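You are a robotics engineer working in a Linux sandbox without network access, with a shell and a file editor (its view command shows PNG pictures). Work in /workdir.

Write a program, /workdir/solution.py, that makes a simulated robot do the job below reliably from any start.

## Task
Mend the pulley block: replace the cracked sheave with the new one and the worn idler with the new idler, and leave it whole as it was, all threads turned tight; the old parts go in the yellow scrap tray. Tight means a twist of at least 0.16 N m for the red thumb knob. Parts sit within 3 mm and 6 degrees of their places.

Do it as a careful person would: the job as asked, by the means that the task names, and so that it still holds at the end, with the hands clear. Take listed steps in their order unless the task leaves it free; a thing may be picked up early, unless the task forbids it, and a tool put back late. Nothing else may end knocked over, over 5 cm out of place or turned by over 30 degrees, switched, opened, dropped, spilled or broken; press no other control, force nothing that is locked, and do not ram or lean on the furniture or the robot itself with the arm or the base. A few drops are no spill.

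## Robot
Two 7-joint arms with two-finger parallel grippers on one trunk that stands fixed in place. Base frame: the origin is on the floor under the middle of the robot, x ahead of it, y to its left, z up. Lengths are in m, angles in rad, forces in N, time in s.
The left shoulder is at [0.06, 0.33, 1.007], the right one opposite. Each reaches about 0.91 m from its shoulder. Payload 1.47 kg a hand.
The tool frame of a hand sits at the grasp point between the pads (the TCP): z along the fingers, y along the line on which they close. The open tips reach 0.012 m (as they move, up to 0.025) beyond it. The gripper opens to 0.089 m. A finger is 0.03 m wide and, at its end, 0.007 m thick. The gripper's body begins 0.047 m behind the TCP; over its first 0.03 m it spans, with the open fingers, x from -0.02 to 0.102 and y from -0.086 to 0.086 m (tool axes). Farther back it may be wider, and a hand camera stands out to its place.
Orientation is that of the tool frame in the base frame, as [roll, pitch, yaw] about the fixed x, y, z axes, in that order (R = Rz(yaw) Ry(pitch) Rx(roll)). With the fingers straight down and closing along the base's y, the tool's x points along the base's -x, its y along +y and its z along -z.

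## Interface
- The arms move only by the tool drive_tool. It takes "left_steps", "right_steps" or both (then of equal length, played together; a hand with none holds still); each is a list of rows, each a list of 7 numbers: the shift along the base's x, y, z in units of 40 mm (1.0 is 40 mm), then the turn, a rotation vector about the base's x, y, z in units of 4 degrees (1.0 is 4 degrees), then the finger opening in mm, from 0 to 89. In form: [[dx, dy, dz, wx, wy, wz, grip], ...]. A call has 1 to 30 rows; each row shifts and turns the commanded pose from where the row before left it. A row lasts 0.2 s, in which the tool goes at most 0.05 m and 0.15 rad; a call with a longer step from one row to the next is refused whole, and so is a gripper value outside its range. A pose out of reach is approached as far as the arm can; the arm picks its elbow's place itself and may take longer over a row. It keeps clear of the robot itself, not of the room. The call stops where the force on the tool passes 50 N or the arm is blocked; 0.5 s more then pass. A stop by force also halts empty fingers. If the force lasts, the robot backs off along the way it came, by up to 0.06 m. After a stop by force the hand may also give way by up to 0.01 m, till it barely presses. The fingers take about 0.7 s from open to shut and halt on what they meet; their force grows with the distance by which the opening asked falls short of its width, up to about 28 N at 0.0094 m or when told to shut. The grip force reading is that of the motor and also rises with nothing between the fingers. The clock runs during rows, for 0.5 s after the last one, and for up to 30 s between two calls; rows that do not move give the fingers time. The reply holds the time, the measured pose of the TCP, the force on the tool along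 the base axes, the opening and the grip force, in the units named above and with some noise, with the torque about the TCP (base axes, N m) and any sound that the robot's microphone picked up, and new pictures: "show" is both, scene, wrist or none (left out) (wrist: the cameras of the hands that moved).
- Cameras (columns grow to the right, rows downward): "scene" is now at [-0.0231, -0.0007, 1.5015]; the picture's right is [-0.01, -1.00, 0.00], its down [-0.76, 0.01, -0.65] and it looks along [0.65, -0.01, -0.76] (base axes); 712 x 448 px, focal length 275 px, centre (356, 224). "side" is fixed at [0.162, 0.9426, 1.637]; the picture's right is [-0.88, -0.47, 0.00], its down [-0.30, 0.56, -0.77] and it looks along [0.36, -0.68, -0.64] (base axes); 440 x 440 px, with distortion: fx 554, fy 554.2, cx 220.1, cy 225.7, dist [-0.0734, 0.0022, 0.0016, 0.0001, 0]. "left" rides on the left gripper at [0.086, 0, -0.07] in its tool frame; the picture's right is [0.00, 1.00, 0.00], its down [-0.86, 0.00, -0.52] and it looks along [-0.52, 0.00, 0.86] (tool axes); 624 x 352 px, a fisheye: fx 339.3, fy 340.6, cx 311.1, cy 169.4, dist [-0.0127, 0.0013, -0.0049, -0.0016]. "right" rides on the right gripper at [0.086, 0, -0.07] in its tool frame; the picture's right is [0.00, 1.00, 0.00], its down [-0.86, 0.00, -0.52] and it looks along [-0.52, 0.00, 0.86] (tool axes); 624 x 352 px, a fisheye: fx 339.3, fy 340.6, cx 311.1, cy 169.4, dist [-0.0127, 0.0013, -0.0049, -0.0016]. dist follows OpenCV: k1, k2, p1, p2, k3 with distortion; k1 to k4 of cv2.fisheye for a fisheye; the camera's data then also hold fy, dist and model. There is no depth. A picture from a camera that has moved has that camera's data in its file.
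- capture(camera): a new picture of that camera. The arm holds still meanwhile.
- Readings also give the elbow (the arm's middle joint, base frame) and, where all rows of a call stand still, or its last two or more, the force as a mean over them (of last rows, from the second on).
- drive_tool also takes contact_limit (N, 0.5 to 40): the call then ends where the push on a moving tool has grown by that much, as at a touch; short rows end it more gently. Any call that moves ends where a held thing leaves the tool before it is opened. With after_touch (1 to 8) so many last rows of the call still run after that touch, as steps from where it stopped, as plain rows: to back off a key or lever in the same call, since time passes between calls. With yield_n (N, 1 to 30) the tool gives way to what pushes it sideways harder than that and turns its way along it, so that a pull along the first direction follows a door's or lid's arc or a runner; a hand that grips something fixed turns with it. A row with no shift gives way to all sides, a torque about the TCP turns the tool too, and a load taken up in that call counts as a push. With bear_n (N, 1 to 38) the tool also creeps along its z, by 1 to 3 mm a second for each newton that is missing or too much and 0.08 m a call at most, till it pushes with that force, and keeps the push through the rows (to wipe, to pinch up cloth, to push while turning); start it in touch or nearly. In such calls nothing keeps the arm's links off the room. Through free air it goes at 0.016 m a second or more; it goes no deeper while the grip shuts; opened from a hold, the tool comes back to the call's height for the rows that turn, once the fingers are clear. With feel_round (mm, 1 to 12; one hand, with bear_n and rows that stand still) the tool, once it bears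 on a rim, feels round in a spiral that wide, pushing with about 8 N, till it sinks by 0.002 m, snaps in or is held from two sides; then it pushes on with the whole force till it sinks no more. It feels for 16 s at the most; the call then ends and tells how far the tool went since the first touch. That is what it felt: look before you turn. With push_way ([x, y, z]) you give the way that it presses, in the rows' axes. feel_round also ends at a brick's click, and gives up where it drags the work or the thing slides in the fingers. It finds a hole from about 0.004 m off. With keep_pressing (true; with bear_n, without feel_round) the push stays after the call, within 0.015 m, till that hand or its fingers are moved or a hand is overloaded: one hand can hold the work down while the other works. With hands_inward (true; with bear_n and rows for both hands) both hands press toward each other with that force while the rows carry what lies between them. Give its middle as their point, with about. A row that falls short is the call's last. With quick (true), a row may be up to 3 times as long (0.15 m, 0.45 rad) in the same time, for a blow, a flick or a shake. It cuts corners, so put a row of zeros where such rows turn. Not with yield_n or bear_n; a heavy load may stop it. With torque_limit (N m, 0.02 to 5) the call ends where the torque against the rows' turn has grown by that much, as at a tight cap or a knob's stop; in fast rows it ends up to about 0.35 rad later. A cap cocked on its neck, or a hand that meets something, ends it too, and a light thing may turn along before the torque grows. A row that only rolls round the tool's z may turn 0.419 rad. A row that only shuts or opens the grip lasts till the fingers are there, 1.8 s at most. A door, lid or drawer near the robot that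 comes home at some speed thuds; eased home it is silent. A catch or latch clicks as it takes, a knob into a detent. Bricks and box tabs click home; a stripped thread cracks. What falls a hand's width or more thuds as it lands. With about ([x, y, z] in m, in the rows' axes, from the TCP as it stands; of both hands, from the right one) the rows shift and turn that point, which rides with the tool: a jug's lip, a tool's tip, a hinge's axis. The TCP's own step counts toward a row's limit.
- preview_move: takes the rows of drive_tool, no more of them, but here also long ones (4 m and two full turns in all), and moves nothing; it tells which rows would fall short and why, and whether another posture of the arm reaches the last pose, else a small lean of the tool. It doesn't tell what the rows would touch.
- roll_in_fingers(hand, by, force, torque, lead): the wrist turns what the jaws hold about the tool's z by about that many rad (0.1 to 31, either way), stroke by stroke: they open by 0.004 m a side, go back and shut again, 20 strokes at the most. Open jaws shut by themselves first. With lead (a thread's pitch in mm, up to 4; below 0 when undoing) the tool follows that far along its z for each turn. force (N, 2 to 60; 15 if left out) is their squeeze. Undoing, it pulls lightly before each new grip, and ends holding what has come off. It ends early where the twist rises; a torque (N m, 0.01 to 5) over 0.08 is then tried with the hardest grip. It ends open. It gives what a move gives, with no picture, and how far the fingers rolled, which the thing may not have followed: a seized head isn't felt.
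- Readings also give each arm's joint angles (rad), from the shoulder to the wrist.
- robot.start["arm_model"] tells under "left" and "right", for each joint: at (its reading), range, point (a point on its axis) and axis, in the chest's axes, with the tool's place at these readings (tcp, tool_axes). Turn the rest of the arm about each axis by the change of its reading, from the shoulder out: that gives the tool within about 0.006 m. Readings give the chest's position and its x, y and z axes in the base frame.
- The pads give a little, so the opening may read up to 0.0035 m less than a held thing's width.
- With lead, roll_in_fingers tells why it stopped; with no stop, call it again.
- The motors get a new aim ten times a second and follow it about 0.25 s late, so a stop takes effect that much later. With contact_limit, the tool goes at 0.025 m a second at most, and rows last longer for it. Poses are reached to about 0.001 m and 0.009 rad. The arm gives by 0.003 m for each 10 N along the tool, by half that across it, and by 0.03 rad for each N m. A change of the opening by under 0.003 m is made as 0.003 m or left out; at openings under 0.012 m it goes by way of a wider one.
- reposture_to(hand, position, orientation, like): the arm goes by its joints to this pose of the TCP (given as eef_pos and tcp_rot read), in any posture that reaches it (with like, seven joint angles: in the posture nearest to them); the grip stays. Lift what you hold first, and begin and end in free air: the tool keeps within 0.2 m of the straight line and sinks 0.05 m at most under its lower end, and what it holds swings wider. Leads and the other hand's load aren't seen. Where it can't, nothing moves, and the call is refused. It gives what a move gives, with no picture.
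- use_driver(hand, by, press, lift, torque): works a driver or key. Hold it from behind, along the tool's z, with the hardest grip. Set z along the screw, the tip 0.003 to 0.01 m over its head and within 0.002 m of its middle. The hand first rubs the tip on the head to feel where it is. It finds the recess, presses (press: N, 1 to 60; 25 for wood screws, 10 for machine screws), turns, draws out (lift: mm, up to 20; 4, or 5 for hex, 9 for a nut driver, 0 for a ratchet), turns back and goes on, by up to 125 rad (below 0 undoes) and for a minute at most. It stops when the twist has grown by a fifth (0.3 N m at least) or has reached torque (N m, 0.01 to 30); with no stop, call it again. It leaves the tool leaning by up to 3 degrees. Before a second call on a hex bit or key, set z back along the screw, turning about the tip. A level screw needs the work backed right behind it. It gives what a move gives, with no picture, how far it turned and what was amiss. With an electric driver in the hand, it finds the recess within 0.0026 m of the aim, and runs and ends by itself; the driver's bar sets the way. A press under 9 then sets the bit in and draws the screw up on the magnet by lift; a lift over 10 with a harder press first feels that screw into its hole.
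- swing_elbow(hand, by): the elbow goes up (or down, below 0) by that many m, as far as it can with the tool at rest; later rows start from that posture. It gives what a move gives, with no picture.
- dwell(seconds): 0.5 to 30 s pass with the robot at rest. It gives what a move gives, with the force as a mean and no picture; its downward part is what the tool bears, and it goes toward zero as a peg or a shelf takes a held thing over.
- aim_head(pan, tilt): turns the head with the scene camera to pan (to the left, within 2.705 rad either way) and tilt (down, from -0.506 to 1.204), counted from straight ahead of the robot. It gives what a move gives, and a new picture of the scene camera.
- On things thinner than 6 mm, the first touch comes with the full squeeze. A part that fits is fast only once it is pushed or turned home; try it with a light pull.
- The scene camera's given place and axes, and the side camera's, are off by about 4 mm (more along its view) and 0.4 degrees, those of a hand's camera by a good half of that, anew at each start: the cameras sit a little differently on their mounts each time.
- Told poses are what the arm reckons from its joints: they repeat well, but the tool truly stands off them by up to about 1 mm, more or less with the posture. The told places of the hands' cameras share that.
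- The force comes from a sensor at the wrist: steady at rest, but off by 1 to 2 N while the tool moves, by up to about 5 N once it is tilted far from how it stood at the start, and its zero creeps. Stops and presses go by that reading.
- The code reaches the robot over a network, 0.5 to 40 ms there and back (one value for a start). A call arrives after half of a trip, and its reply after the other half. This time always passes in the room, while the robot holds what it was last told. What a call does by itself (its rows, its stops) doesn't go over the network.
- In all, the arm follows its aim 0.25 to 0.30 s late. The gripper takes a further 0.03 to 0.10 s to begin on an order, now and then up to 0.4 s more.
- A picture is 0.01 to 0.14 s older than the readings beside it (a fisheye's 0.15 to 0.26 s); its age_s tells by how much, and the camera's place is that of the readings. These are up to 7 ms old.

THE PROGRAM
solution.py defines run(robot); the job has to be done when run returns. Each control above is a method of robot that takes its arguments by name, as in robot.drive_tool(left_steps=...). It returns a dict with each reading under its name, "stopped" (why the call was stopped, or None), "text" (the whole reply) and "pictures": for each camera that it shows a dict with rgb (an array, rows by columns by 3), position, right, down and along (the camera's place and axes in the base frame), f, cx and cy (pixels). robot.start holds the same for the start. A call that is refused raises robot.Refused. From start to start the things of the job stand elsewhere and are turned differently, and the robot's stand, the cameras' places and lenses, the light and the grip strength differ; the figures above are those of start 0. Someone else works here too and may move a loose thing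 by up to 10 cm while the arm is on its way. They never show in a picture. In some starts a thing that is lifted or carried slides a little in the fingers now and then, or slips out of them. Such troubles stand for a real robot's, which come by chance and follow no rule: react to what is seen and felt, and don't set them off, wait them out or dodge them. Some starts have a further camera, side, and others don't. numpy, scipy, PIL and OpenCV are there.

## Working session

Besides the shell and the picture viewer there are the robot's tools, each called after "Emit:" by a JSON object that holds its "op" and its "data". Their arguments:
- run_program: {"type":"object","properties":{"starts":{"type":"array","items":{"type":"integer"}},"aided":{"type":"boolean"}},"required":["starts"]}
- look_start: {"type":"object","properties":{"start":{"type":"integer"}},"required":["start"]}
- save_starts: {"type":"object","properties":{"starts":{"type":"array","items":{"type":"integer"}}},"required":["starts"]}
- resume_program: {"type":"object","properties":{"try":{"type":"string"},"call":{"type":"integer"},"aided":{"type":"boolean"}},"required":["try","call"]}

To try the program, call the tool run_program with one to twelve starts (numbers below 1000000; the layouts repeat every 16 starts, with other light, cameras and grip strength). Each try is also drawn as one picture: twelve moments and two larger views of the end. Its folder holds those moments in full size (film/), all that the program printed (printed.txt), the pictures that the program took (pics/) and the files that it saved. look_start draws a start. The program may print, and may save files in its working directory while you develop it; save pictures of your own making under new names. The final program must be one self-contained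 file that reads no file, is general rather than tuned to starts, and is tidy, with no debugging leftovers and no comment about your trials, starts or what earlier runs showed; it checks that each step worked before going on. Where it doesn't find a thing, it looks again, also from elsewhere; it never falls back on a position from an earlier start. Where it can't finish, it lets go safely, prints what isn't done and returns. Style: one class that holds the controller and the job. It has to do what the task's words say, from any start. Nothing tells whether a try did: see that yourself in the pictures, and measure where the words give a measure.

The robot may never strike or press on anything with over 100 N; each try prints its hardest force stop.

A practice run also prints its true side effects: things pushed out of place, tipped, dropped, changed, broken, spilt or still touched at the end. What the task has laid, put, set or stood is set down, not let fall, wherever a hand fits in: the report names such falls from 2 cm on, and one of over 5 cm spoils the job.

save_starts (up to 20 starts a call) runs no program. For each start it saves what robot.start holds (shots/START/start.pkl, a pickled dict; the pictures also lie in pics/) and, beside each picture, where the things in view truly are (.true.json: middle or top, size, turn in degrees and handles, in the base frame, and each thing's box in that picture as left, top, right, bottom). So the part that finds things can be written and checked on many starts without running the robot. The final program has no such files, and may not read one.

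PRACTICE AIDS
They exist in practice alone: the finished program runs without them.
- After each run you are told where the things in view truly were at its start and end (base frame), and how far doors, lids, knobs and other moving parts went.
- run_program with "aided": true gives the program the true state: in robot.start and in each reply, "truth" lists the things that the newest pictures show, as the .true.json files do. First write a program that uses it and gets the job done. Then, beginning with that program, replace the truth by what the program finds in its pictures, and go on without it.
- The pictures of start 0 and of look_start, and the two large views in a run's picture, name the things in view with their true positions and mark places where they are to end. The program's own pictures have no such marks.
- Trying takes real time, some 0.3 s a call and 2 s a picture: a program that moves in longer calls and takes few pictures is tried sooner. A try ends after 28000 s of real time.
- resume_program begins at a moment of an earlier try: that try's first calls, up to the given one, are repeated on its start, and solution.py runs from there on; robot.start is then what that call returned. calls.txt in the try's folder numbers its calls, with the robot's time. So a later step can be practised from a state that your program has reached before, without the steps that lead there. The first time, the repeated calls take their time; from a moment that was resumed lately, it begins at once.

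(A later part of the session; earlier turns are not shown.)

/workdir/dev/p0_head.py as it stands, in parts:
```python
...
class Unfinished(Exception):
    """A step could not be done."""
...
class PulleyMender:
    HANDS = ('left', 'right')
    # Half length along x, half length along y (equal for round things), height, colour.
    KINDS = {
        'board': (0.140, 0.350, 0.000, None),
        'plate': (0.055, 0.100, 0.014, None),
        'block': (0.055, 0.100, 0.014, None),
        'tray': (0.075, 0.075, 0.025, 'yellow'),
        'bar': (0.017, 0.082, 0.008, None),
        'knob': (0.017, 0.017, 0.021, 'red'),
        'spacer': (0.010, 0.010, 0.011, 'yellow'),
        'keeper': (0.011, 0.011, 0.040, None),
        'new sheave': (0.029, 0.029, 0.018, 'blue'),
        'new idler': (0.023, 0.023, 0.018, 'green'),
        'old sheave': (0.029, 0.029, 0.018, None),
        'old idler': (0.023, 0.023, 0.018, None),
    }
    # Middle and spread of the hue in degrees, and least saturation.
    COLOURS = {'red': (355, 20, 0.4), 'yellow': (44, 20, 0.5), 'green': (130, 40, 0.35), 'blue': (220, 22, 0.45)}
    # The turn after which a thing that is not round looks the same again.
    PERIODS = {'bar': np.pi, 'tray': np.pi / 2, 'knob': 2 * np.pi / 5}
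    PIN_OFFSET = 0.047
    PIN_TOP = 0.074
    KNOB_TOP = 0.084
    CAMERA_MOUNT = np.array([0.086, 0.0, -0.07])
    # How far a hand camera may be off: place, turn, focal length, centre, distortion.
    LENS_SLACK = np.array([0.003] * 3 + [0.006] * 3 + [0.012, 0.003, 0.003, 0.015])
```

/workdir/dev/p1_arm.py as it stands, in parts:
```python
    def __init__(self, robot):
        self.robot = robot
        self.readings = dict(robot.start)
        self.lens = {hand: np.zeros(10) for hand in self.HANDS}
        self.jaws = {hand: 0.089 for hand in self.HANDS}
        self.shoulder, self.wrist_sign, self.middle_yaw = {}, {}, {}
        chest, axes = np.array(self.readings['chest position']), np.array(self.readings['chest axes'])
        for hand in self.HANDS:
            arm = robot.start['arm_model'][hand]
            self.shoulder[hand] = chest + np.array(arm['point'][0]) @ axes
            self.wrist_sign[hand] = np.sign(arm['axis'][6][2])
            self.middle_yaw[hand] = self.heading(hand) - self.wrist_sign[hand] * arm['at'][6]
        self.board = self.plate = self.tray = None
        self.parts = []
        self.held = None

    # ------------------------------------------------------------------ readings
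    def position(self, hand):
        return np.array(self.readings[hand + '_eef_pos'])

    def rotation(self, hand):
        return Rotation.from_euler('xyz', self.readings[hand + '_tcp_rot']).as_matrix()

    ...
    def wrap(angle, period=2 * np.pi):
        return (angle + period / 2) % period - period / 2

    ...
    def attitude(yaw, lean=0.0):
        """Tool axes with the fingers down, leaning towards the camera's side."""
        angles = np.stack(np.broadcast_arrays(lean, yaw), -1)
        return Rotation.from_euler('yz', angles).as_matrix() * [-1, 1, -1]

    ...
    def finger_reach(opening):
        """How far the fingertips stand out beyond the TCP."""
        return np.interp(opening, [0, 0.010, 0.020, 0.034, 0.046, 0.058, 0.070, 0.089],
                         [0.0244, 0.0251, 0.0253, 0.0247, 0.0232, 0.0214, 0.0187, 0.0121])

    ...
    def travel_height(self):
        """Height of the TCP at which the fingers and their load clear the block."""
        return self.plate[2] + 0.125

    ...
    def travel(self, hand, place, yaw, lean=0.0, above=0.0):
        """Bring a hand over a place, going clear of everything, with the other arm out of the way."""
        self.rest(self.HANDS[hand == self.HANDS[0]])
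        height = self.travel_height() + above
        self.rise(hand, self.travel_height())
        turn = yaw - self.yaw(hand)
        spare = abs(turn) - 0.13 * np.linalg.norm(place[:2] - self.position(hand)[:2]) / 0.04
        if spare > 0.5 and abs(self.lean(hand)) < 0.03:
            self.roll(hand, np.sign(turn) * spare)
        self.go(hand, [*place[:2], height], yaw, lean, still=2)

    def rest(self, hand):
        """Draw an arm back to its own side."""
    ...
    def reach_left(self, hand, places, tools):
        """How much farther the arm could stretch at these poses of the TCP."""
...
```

View /workdir/pics/m.png

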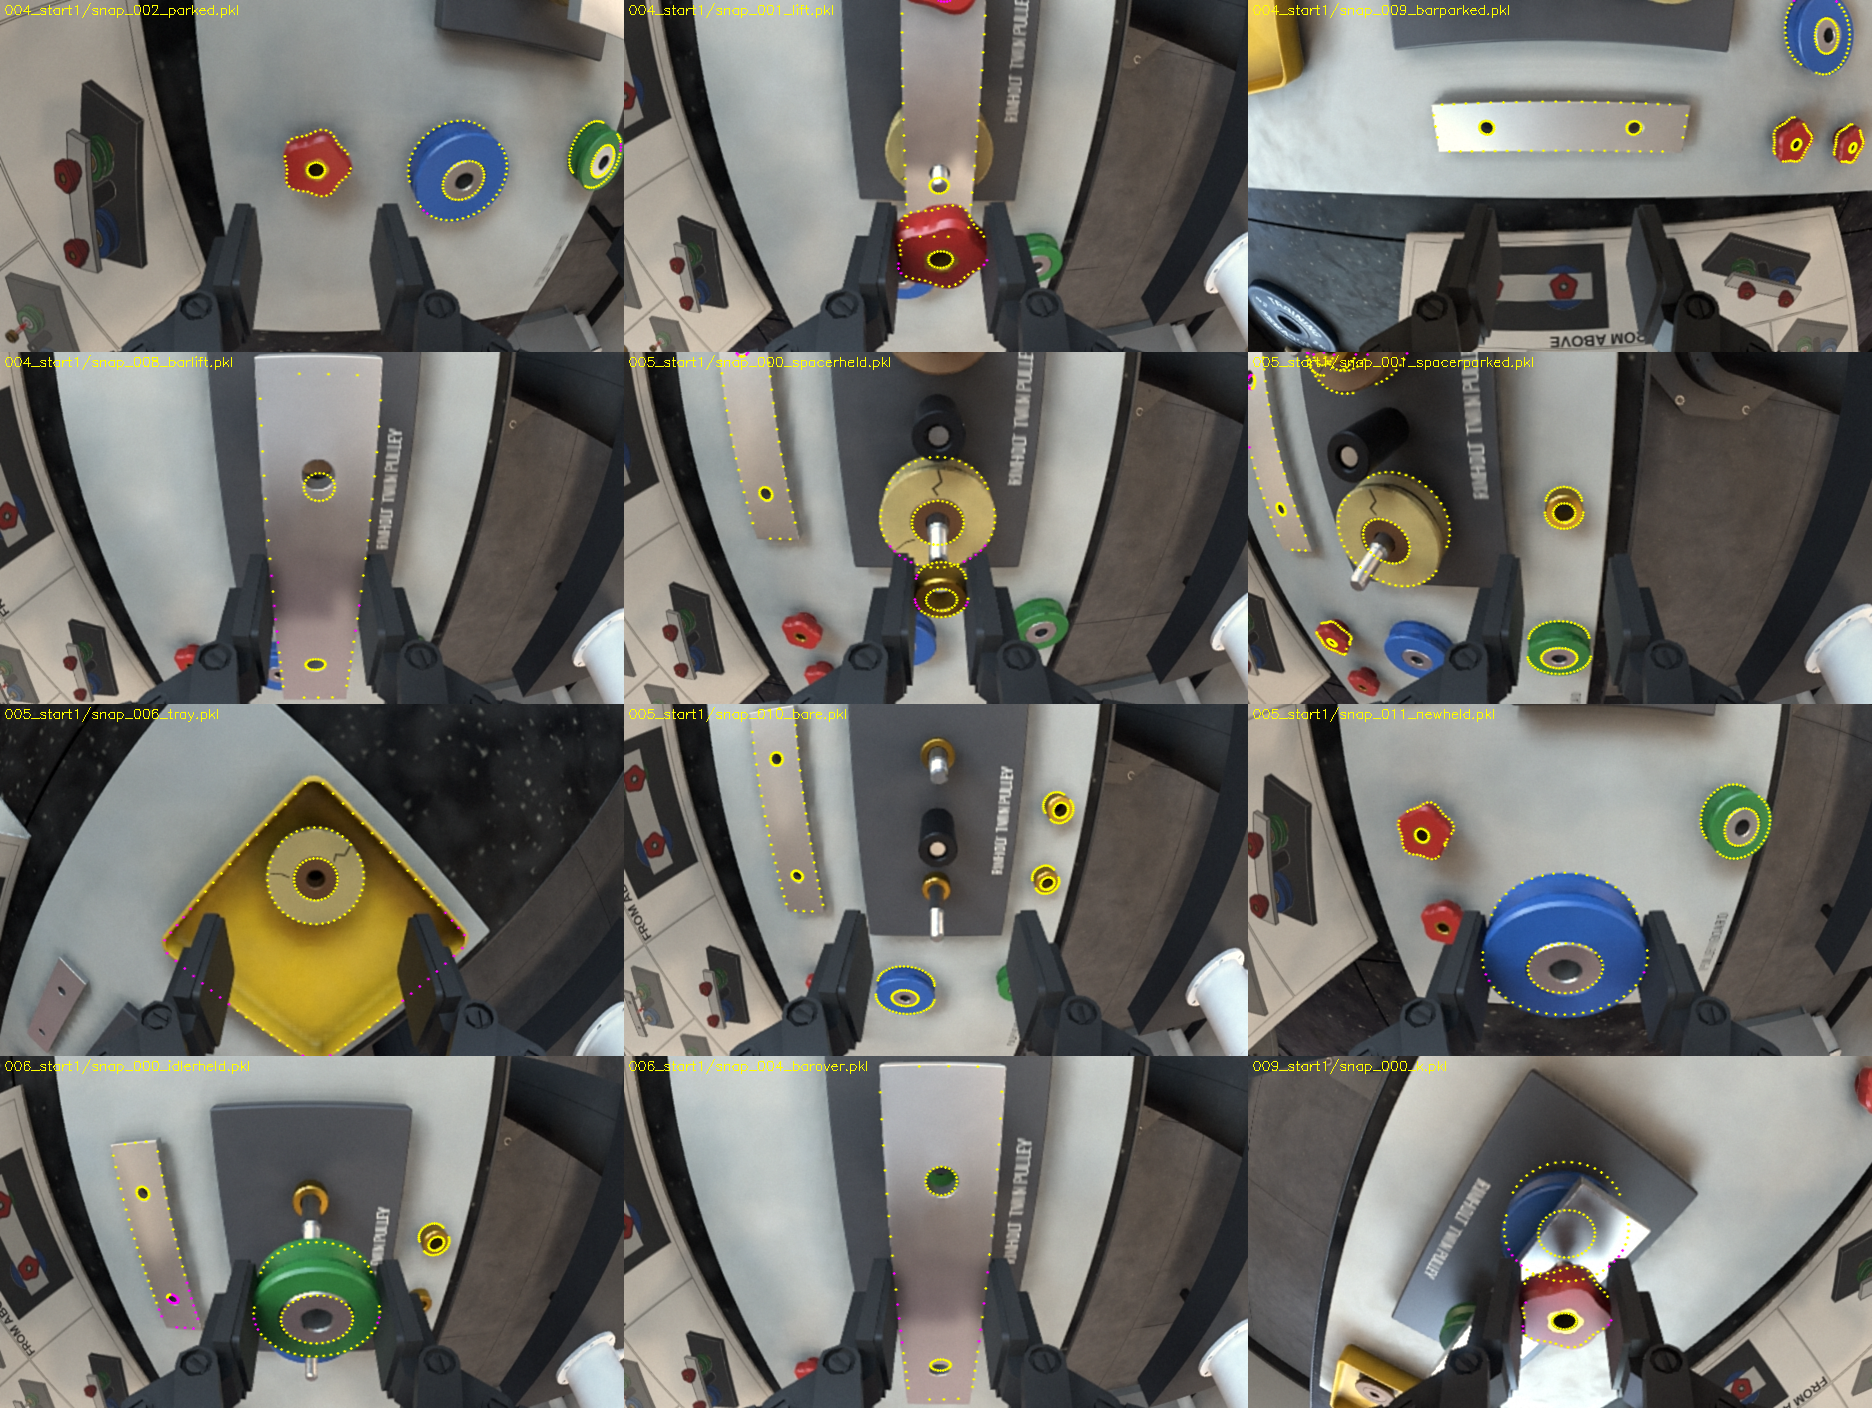

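```bash
cd /workdir; df -h /workdir | tail -1
cat > dev/p4_plan.py <<'E'
    # ------------------------------------------------------------------ planning

    def on_plate(self, side, height):
        """The pose of something on the pin at that side (0: the middle), that high over the board."""
        yaw = self.plate[5]
        along = side * self.PIN_OFFSET * np.array([-np.sin(yaw), np.cos(yaw)])
        return np.r_[self.plate[:2] + along, self.plate[2] + height, 0, 0, yaw]

    def seat(self, part):
        return self.on_plate(part.side, self.SEATS[part.kind.split()[-1]])

    def pose_of(self, part):
        if part.where == 'pin':
            return np.r_[self.seat(part)[:5], self.plate[5] if part.kind == 'bar' else part.pose[5]]
        if part.where == 'hand':
            hand = self.held.hand
            return np.r_[self.position(hand) + self.rotation(hand) @ self.held.offset, 0, 0,
                         self.yaw(hand) + self.held.turn]
        return part.pose

    @staticmethod
    def own_axes(pose, points):
        """Points as x + iy in the axes of a pose."""
        return (points[..., 0] - pose[0] + 1j * (points[..., 1] - pose[1])) * np.exp(-1j * pose[5])

    def gap(self, kind, pose, points):
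        """Level distance of points from a thing, below 0 inside it."""
        a, b = self.KINDS[kind][:2]
        local = self.own_axes(pose, points)
        if a == b and kind != 'tray':
            return abs(local) - a
        x, y = abs(local.real) - a, abs(local.imag) - b
        return np.hypot(np.maximum(x, 0), np.maximum(y, 0)) + np.minimum(np.maximum(x, y), 0)

    def obstacles(self, but):
        """Kind and pose of all that stands about, but for one part."""
        things = [('plate', self.plate), ('tray', self.tray), ('keeper', self.on_plate(0, self.KINDS['plate'][2]))]
        things += [('pin', self.on_plate(side, 0)) for side in (1, -1)]
        return things + [(part.kind, self.pose_of(part)) for part in self.parts if part is not but]

    def opening_for(self, part):
        return 2 * self.KINDS[part.kind][0] + 0.013

    def grip_offset(self, part, lean):
        """Where the middle of the part's underside lies in the tool's axes when it is gripped."""
        tip = np.array([-0.02 * lean, 0, self.finger_reach(2 * self.KINDS[part.kind][0])])
        up = np.array([np.sin(lean), 0, -np.cos(lean)])
        clear = 0.0035 if part.kind == 'knob' else 0.002
        return tip - up * (clear + (0.015 + tip[0]) * np.sin(lean))

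    def hand_points(self, opening):
        """Points on the fingers and on the underside of the gripper's body, in the tool's axes."""
        tip = self.finger_reach(opening - 0.006)
        fingers = [[x, side * (opening / 2 + share * (0.007 + 0.25 * up)), tip - up] for x, side, share, up in
                   product(np.linspace(-0.015, 0.015, 4), (1, -1), (0, 1), (0, 0.008, 0.016, 0.027, 0.045))]
        wide = 0.064 + opening / 4
        body = [[x, y, -0.043] for x, y in product(np.linspace(-0.02, 0.102, 9), np.linspace(-wide, wide, 11))]
        return np.array(fingers + body)

    def stance_costs(self, hand, part, pose, yaws, lean):
        """For each yaw, how awkward it is to hold the part at that pose; infinite if it cannot be done."""
        tools = self.attitude(yaws, lean)
        places = pose[:3] - tools @ self.grip_offset(part, lean)
        above = np.c_[places[:, :2], np.full(len(yaws), self.travel_height())]
        reach = np.minimum(self.reach_left(hand, places, tools), self.reach_left(hand, above, tools))
        costs = np.where(reach > 0, 15 * np.maximum(0.03 - reach, 0), np.inf)
        points = places[:, None] + self.hand_points(self.opening_for(part)) @ tools.transpose(0, 2, 1)
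        for kind, other in self.obstacles(but=part):
            gaps = self.gap(kind, other, points)
            if kind == 'tray':
                gaps = abs(gaps + 0.002) - 0.002
            gaps = np.where(points[..., 2] < other[2] + self.KINDS[kind][2] + 0.0005, gaps, 1).min(1)
            costs += np.where(gaps > 0.0005, 100 * np.maximum(0.012 - gaps, 0), np.inf)
        return costs

    def yaws_for(self, hand, part=None, pose=None):
        """The yaws within the wrist's range at which the jaws fit the part."""
        step, first = np.radians(10), 0.0
        if part and part.kind in self.PERIODS:
            step, first = np.pi if part.kind == 'bar' else np.pi / 5, pose[5] + np.pi / 2
        turns = np.arange(-2 * np.pi, 2 * np.pi, step) + self.wrap(first - self.middle_yaw[hand], step)
        return self.middle_yaw[hand] + turns[abs(turns) < 2.65]

    def tray_spots(self, part):
        """The corners of the tray that are free for an old wheel."""
        radius = self.KINDS[part.kind][0]
        corners = (0.053 - radius) * (1 + 1j) * np.exp(1j * (self.tray[5] + np.arange(4) * np.pi / 2))
        spots = [self.tray + [corner.real, corner.imag, self.TRAY_FLOOR, 0, 0, 0] for corner in corners]
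        return [spot for spot in spots if all(self.gap(other.kind, other.pose, spot) > radius + 0.004
                                              for other in self.parts if other.where == 'tray' and other is not part)]

    def best_delivery(self, hand, part, goal, lean, turn):
        """Cost, pose and yaw of the best way to the goal; turn is the part's yaw less the hand's."""
        options = [(np.inf, None, None)]
        for pose in self.tray_spots(part) if goal == 'tray' else [self.seat(part)]:
            yaws = self.yaws_for(hand)
            if part.kind == 'bar':
                yaws = self.middle_yaw[hand] + self.wrap(np.array([pose[5] - turn]) - self.middle_yaw[hand])
            costs = self.stance_costs(hand, part, pose, yaws, lean) + 0.03 * abs(yaws - self.yaw(hand))
            if goal == 'pin':
                costs += 0.15 * (1 + part.side * np.sin(yaws - pose[5]))
            options.append((costs.min(), pose, yaws[costs.argmin()]))
        return min(options, key=lambda option: option[0])

    def plan_pick(self, part, goal):
        """Hand, lean and yaw for taking a part, and whether it can go straight to its goal that way."""
        pose = self.pose_of(part)
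        options = []
        for hand, lean in product(self.HANDS, (0.0, 0.1, 0.2, 0.3, 0.4)):
            yaws = self.yaws_for(hand, part, pose)
            costs = self.stance_costs(hand, part, pose, yaws, lean) + 0.03 * abs(yaws - self.yaw(hand))
            costs += 4 * lean + 0.2 * (hand != self.busy) + np.linalg.norm(pose[:2] - self.shoulder[hand][:2])
            if part.tilted:
                costs += 3 * abs(np.sin(yaws + np.pi / 2 - part.hinge))
            yaw, cost = yaws[costs.argmin()], costs.min()
            if np.isfinite(cost):
                onward = 0 if goal == 'board' else self.best_delivery(hand, part, goal, lean, pose[5] - yaw)[0]
                direct = np.isfinite(onward) and not part.tilted and not (lean and part.kind == 'knob')
                options.append(SimpleNamespace(cost=cost + (onward if direct else 5), hand=hand, lean=lean,
                                               yaw=yaw, direct=direct))
        if not options:
            raise Unfinished(f'no hand can get at the {part.kind}')
        return min(options, key=lambda option: option.cost)

    def parking_spot(self, part, shunned):
        """Pose and yaw for putting the held part on a roomy bit of the board, near its pin."""
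        hand, lean = self.held.hand, self.held.lean
        a, b = self.KINDS[part.kind][:2]
        grid = np.array([x + 1j * y for x, y in product(np.arange(-0.13, 0.11, 0.005), np.arange(-0.33, 0.34, 0.01))])
        grid = grid * np.exp(1j * self.board[5]) + complex(*self.board[:2])
        upright = self.attitude(0.0)
        options = []
        for turn in (0, np.pi / 2, -np.pi / 2, np.pi) if part.kind == 'bar' else (0,):
            yaw = self.board[5] + turn
            spine = grid[:, None] + 1j * np.exp(1j * yaw) * np.linspace(a - b, b - a, 9)
            spine = np.dstack([spine.real, spine.imag])
            room = [self.gap(kind, pose, spine).min(1) - a for kind, pose in self.obstacles(but=part) + shunned]
            margin = (-self.gap('board', self.board, spine)).min(1) - a
            places = np.c_[spine[:, 4], np.full(len(grid), self.travel_height())]
            reach = [self.reach_left(other, places, upright) for other in (hand, self.nearest_hand(self.seat(part)))]
            costs = (4 * np.linalg.norm(places[:, :2] - self.seat(part)[:2], axis=1) + 0.1 * abs(turn)
                     + 30 * np.maximum(0.04 - np.array(room), 0).sum(0) + 30 * np.maximum(0.035 - margin, 0)
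                     + 3 * (reach[1] < 0.005))
            usable = (np.min(room, axis=0) > 0.012) & (margin > 0.006) & (reach[0] > 0.008)
            options += [(cost, np.r_[place[:2], self.plate[2], 0, 0, yaw])
                        for cost, place in zip(costs[usable], places[usable])]
        best = (np.inf, None, None)
        for cost, pose in sorted(options, key=lambda option: option[0])[:400]:
            if cost > best[0]:
                break
            yaws = self.yaws_for(hand)
            if part.kind == 'bar':
                yaws = self.middle_yaw[hand] + self.wrap(np.array([pose[5] - self.held.turn]) - self.middle_yaw[hand])
            costs = cost + self.stance_costs(hand, part, pose, yaws, lean) + 0.05 * abs(yaws - self.yaw(hand))
            costs[abs(yaws - self.middle_yaw[hand]) > 2.7] = np.inf
            if costs.min() < best[0]:
                best = (costs.min(), pose, yaws[costs.argmin()])
        if best[1] is None:
            raise Unfinished(f'no room to put the {part.kind} down')
        return best[1:]

    def nearest_hand(self, pose):
        return min(self.HANDS, key=lambda hand: np.linalg.norm(pose[:2] - self.shoulder[hand][:2]))

    def within_reach(self, hand, place, height):
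        """The nearest place that the upright hand can be over at that height."""
        place = np.r_[place[:2], height]
        while self.reach_left(hand, place, self.attitude(0.0)) < 0.008:
            place[:2] += 0.005 * (self.shoulder[hand] - place)[:2]
        return place

E
python - <<'E'
s=open('/workdir/dev/p0_head.py').read()
s=s.replace("""        'new sheave':""","""        'pin': (0.008, 0.008, 0.074, None),
        'new sheave':""",1)
s=s.replace("    PIN_OFFSET","""    # Heights over the board at which the parts sit in the whole block.
    SEATS = {'sheave': 0.025, 'idler': 0.025, 'spacer': 0.043, 'bar': 0.054, 'knob': 0.063}
    TRAY_FLOOR = 0.004
    PIN_OFFSET""",1)
s=s.replace("    CAMERA_MOUNT","""    STROKE = 4 * 2 * np.pi / 5
    STROKE_LEAD = 0.001
    TIGHT = 0.24
    CAMERA_MOUNT""",1)
open('/workdir/dev/p0_head.py','w').write(s)
s=open('/workdir/dev/p1_arm.py').read()
s=s.replace("        self.held = None\n","        self.held = self.busy = None\n")
s=s.replace("        self.rest(self.HANDS[hand == self.HANDS[0]])\n","        self.rest(self.HANDS[hand == self.HANDS[0]])\n        self.busy = hand\n")
open('/workdir/dev/p1_arm.py','w').write(s)
E
```

```text
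/dev/vda        252G  1.6G   80G   2% /
```

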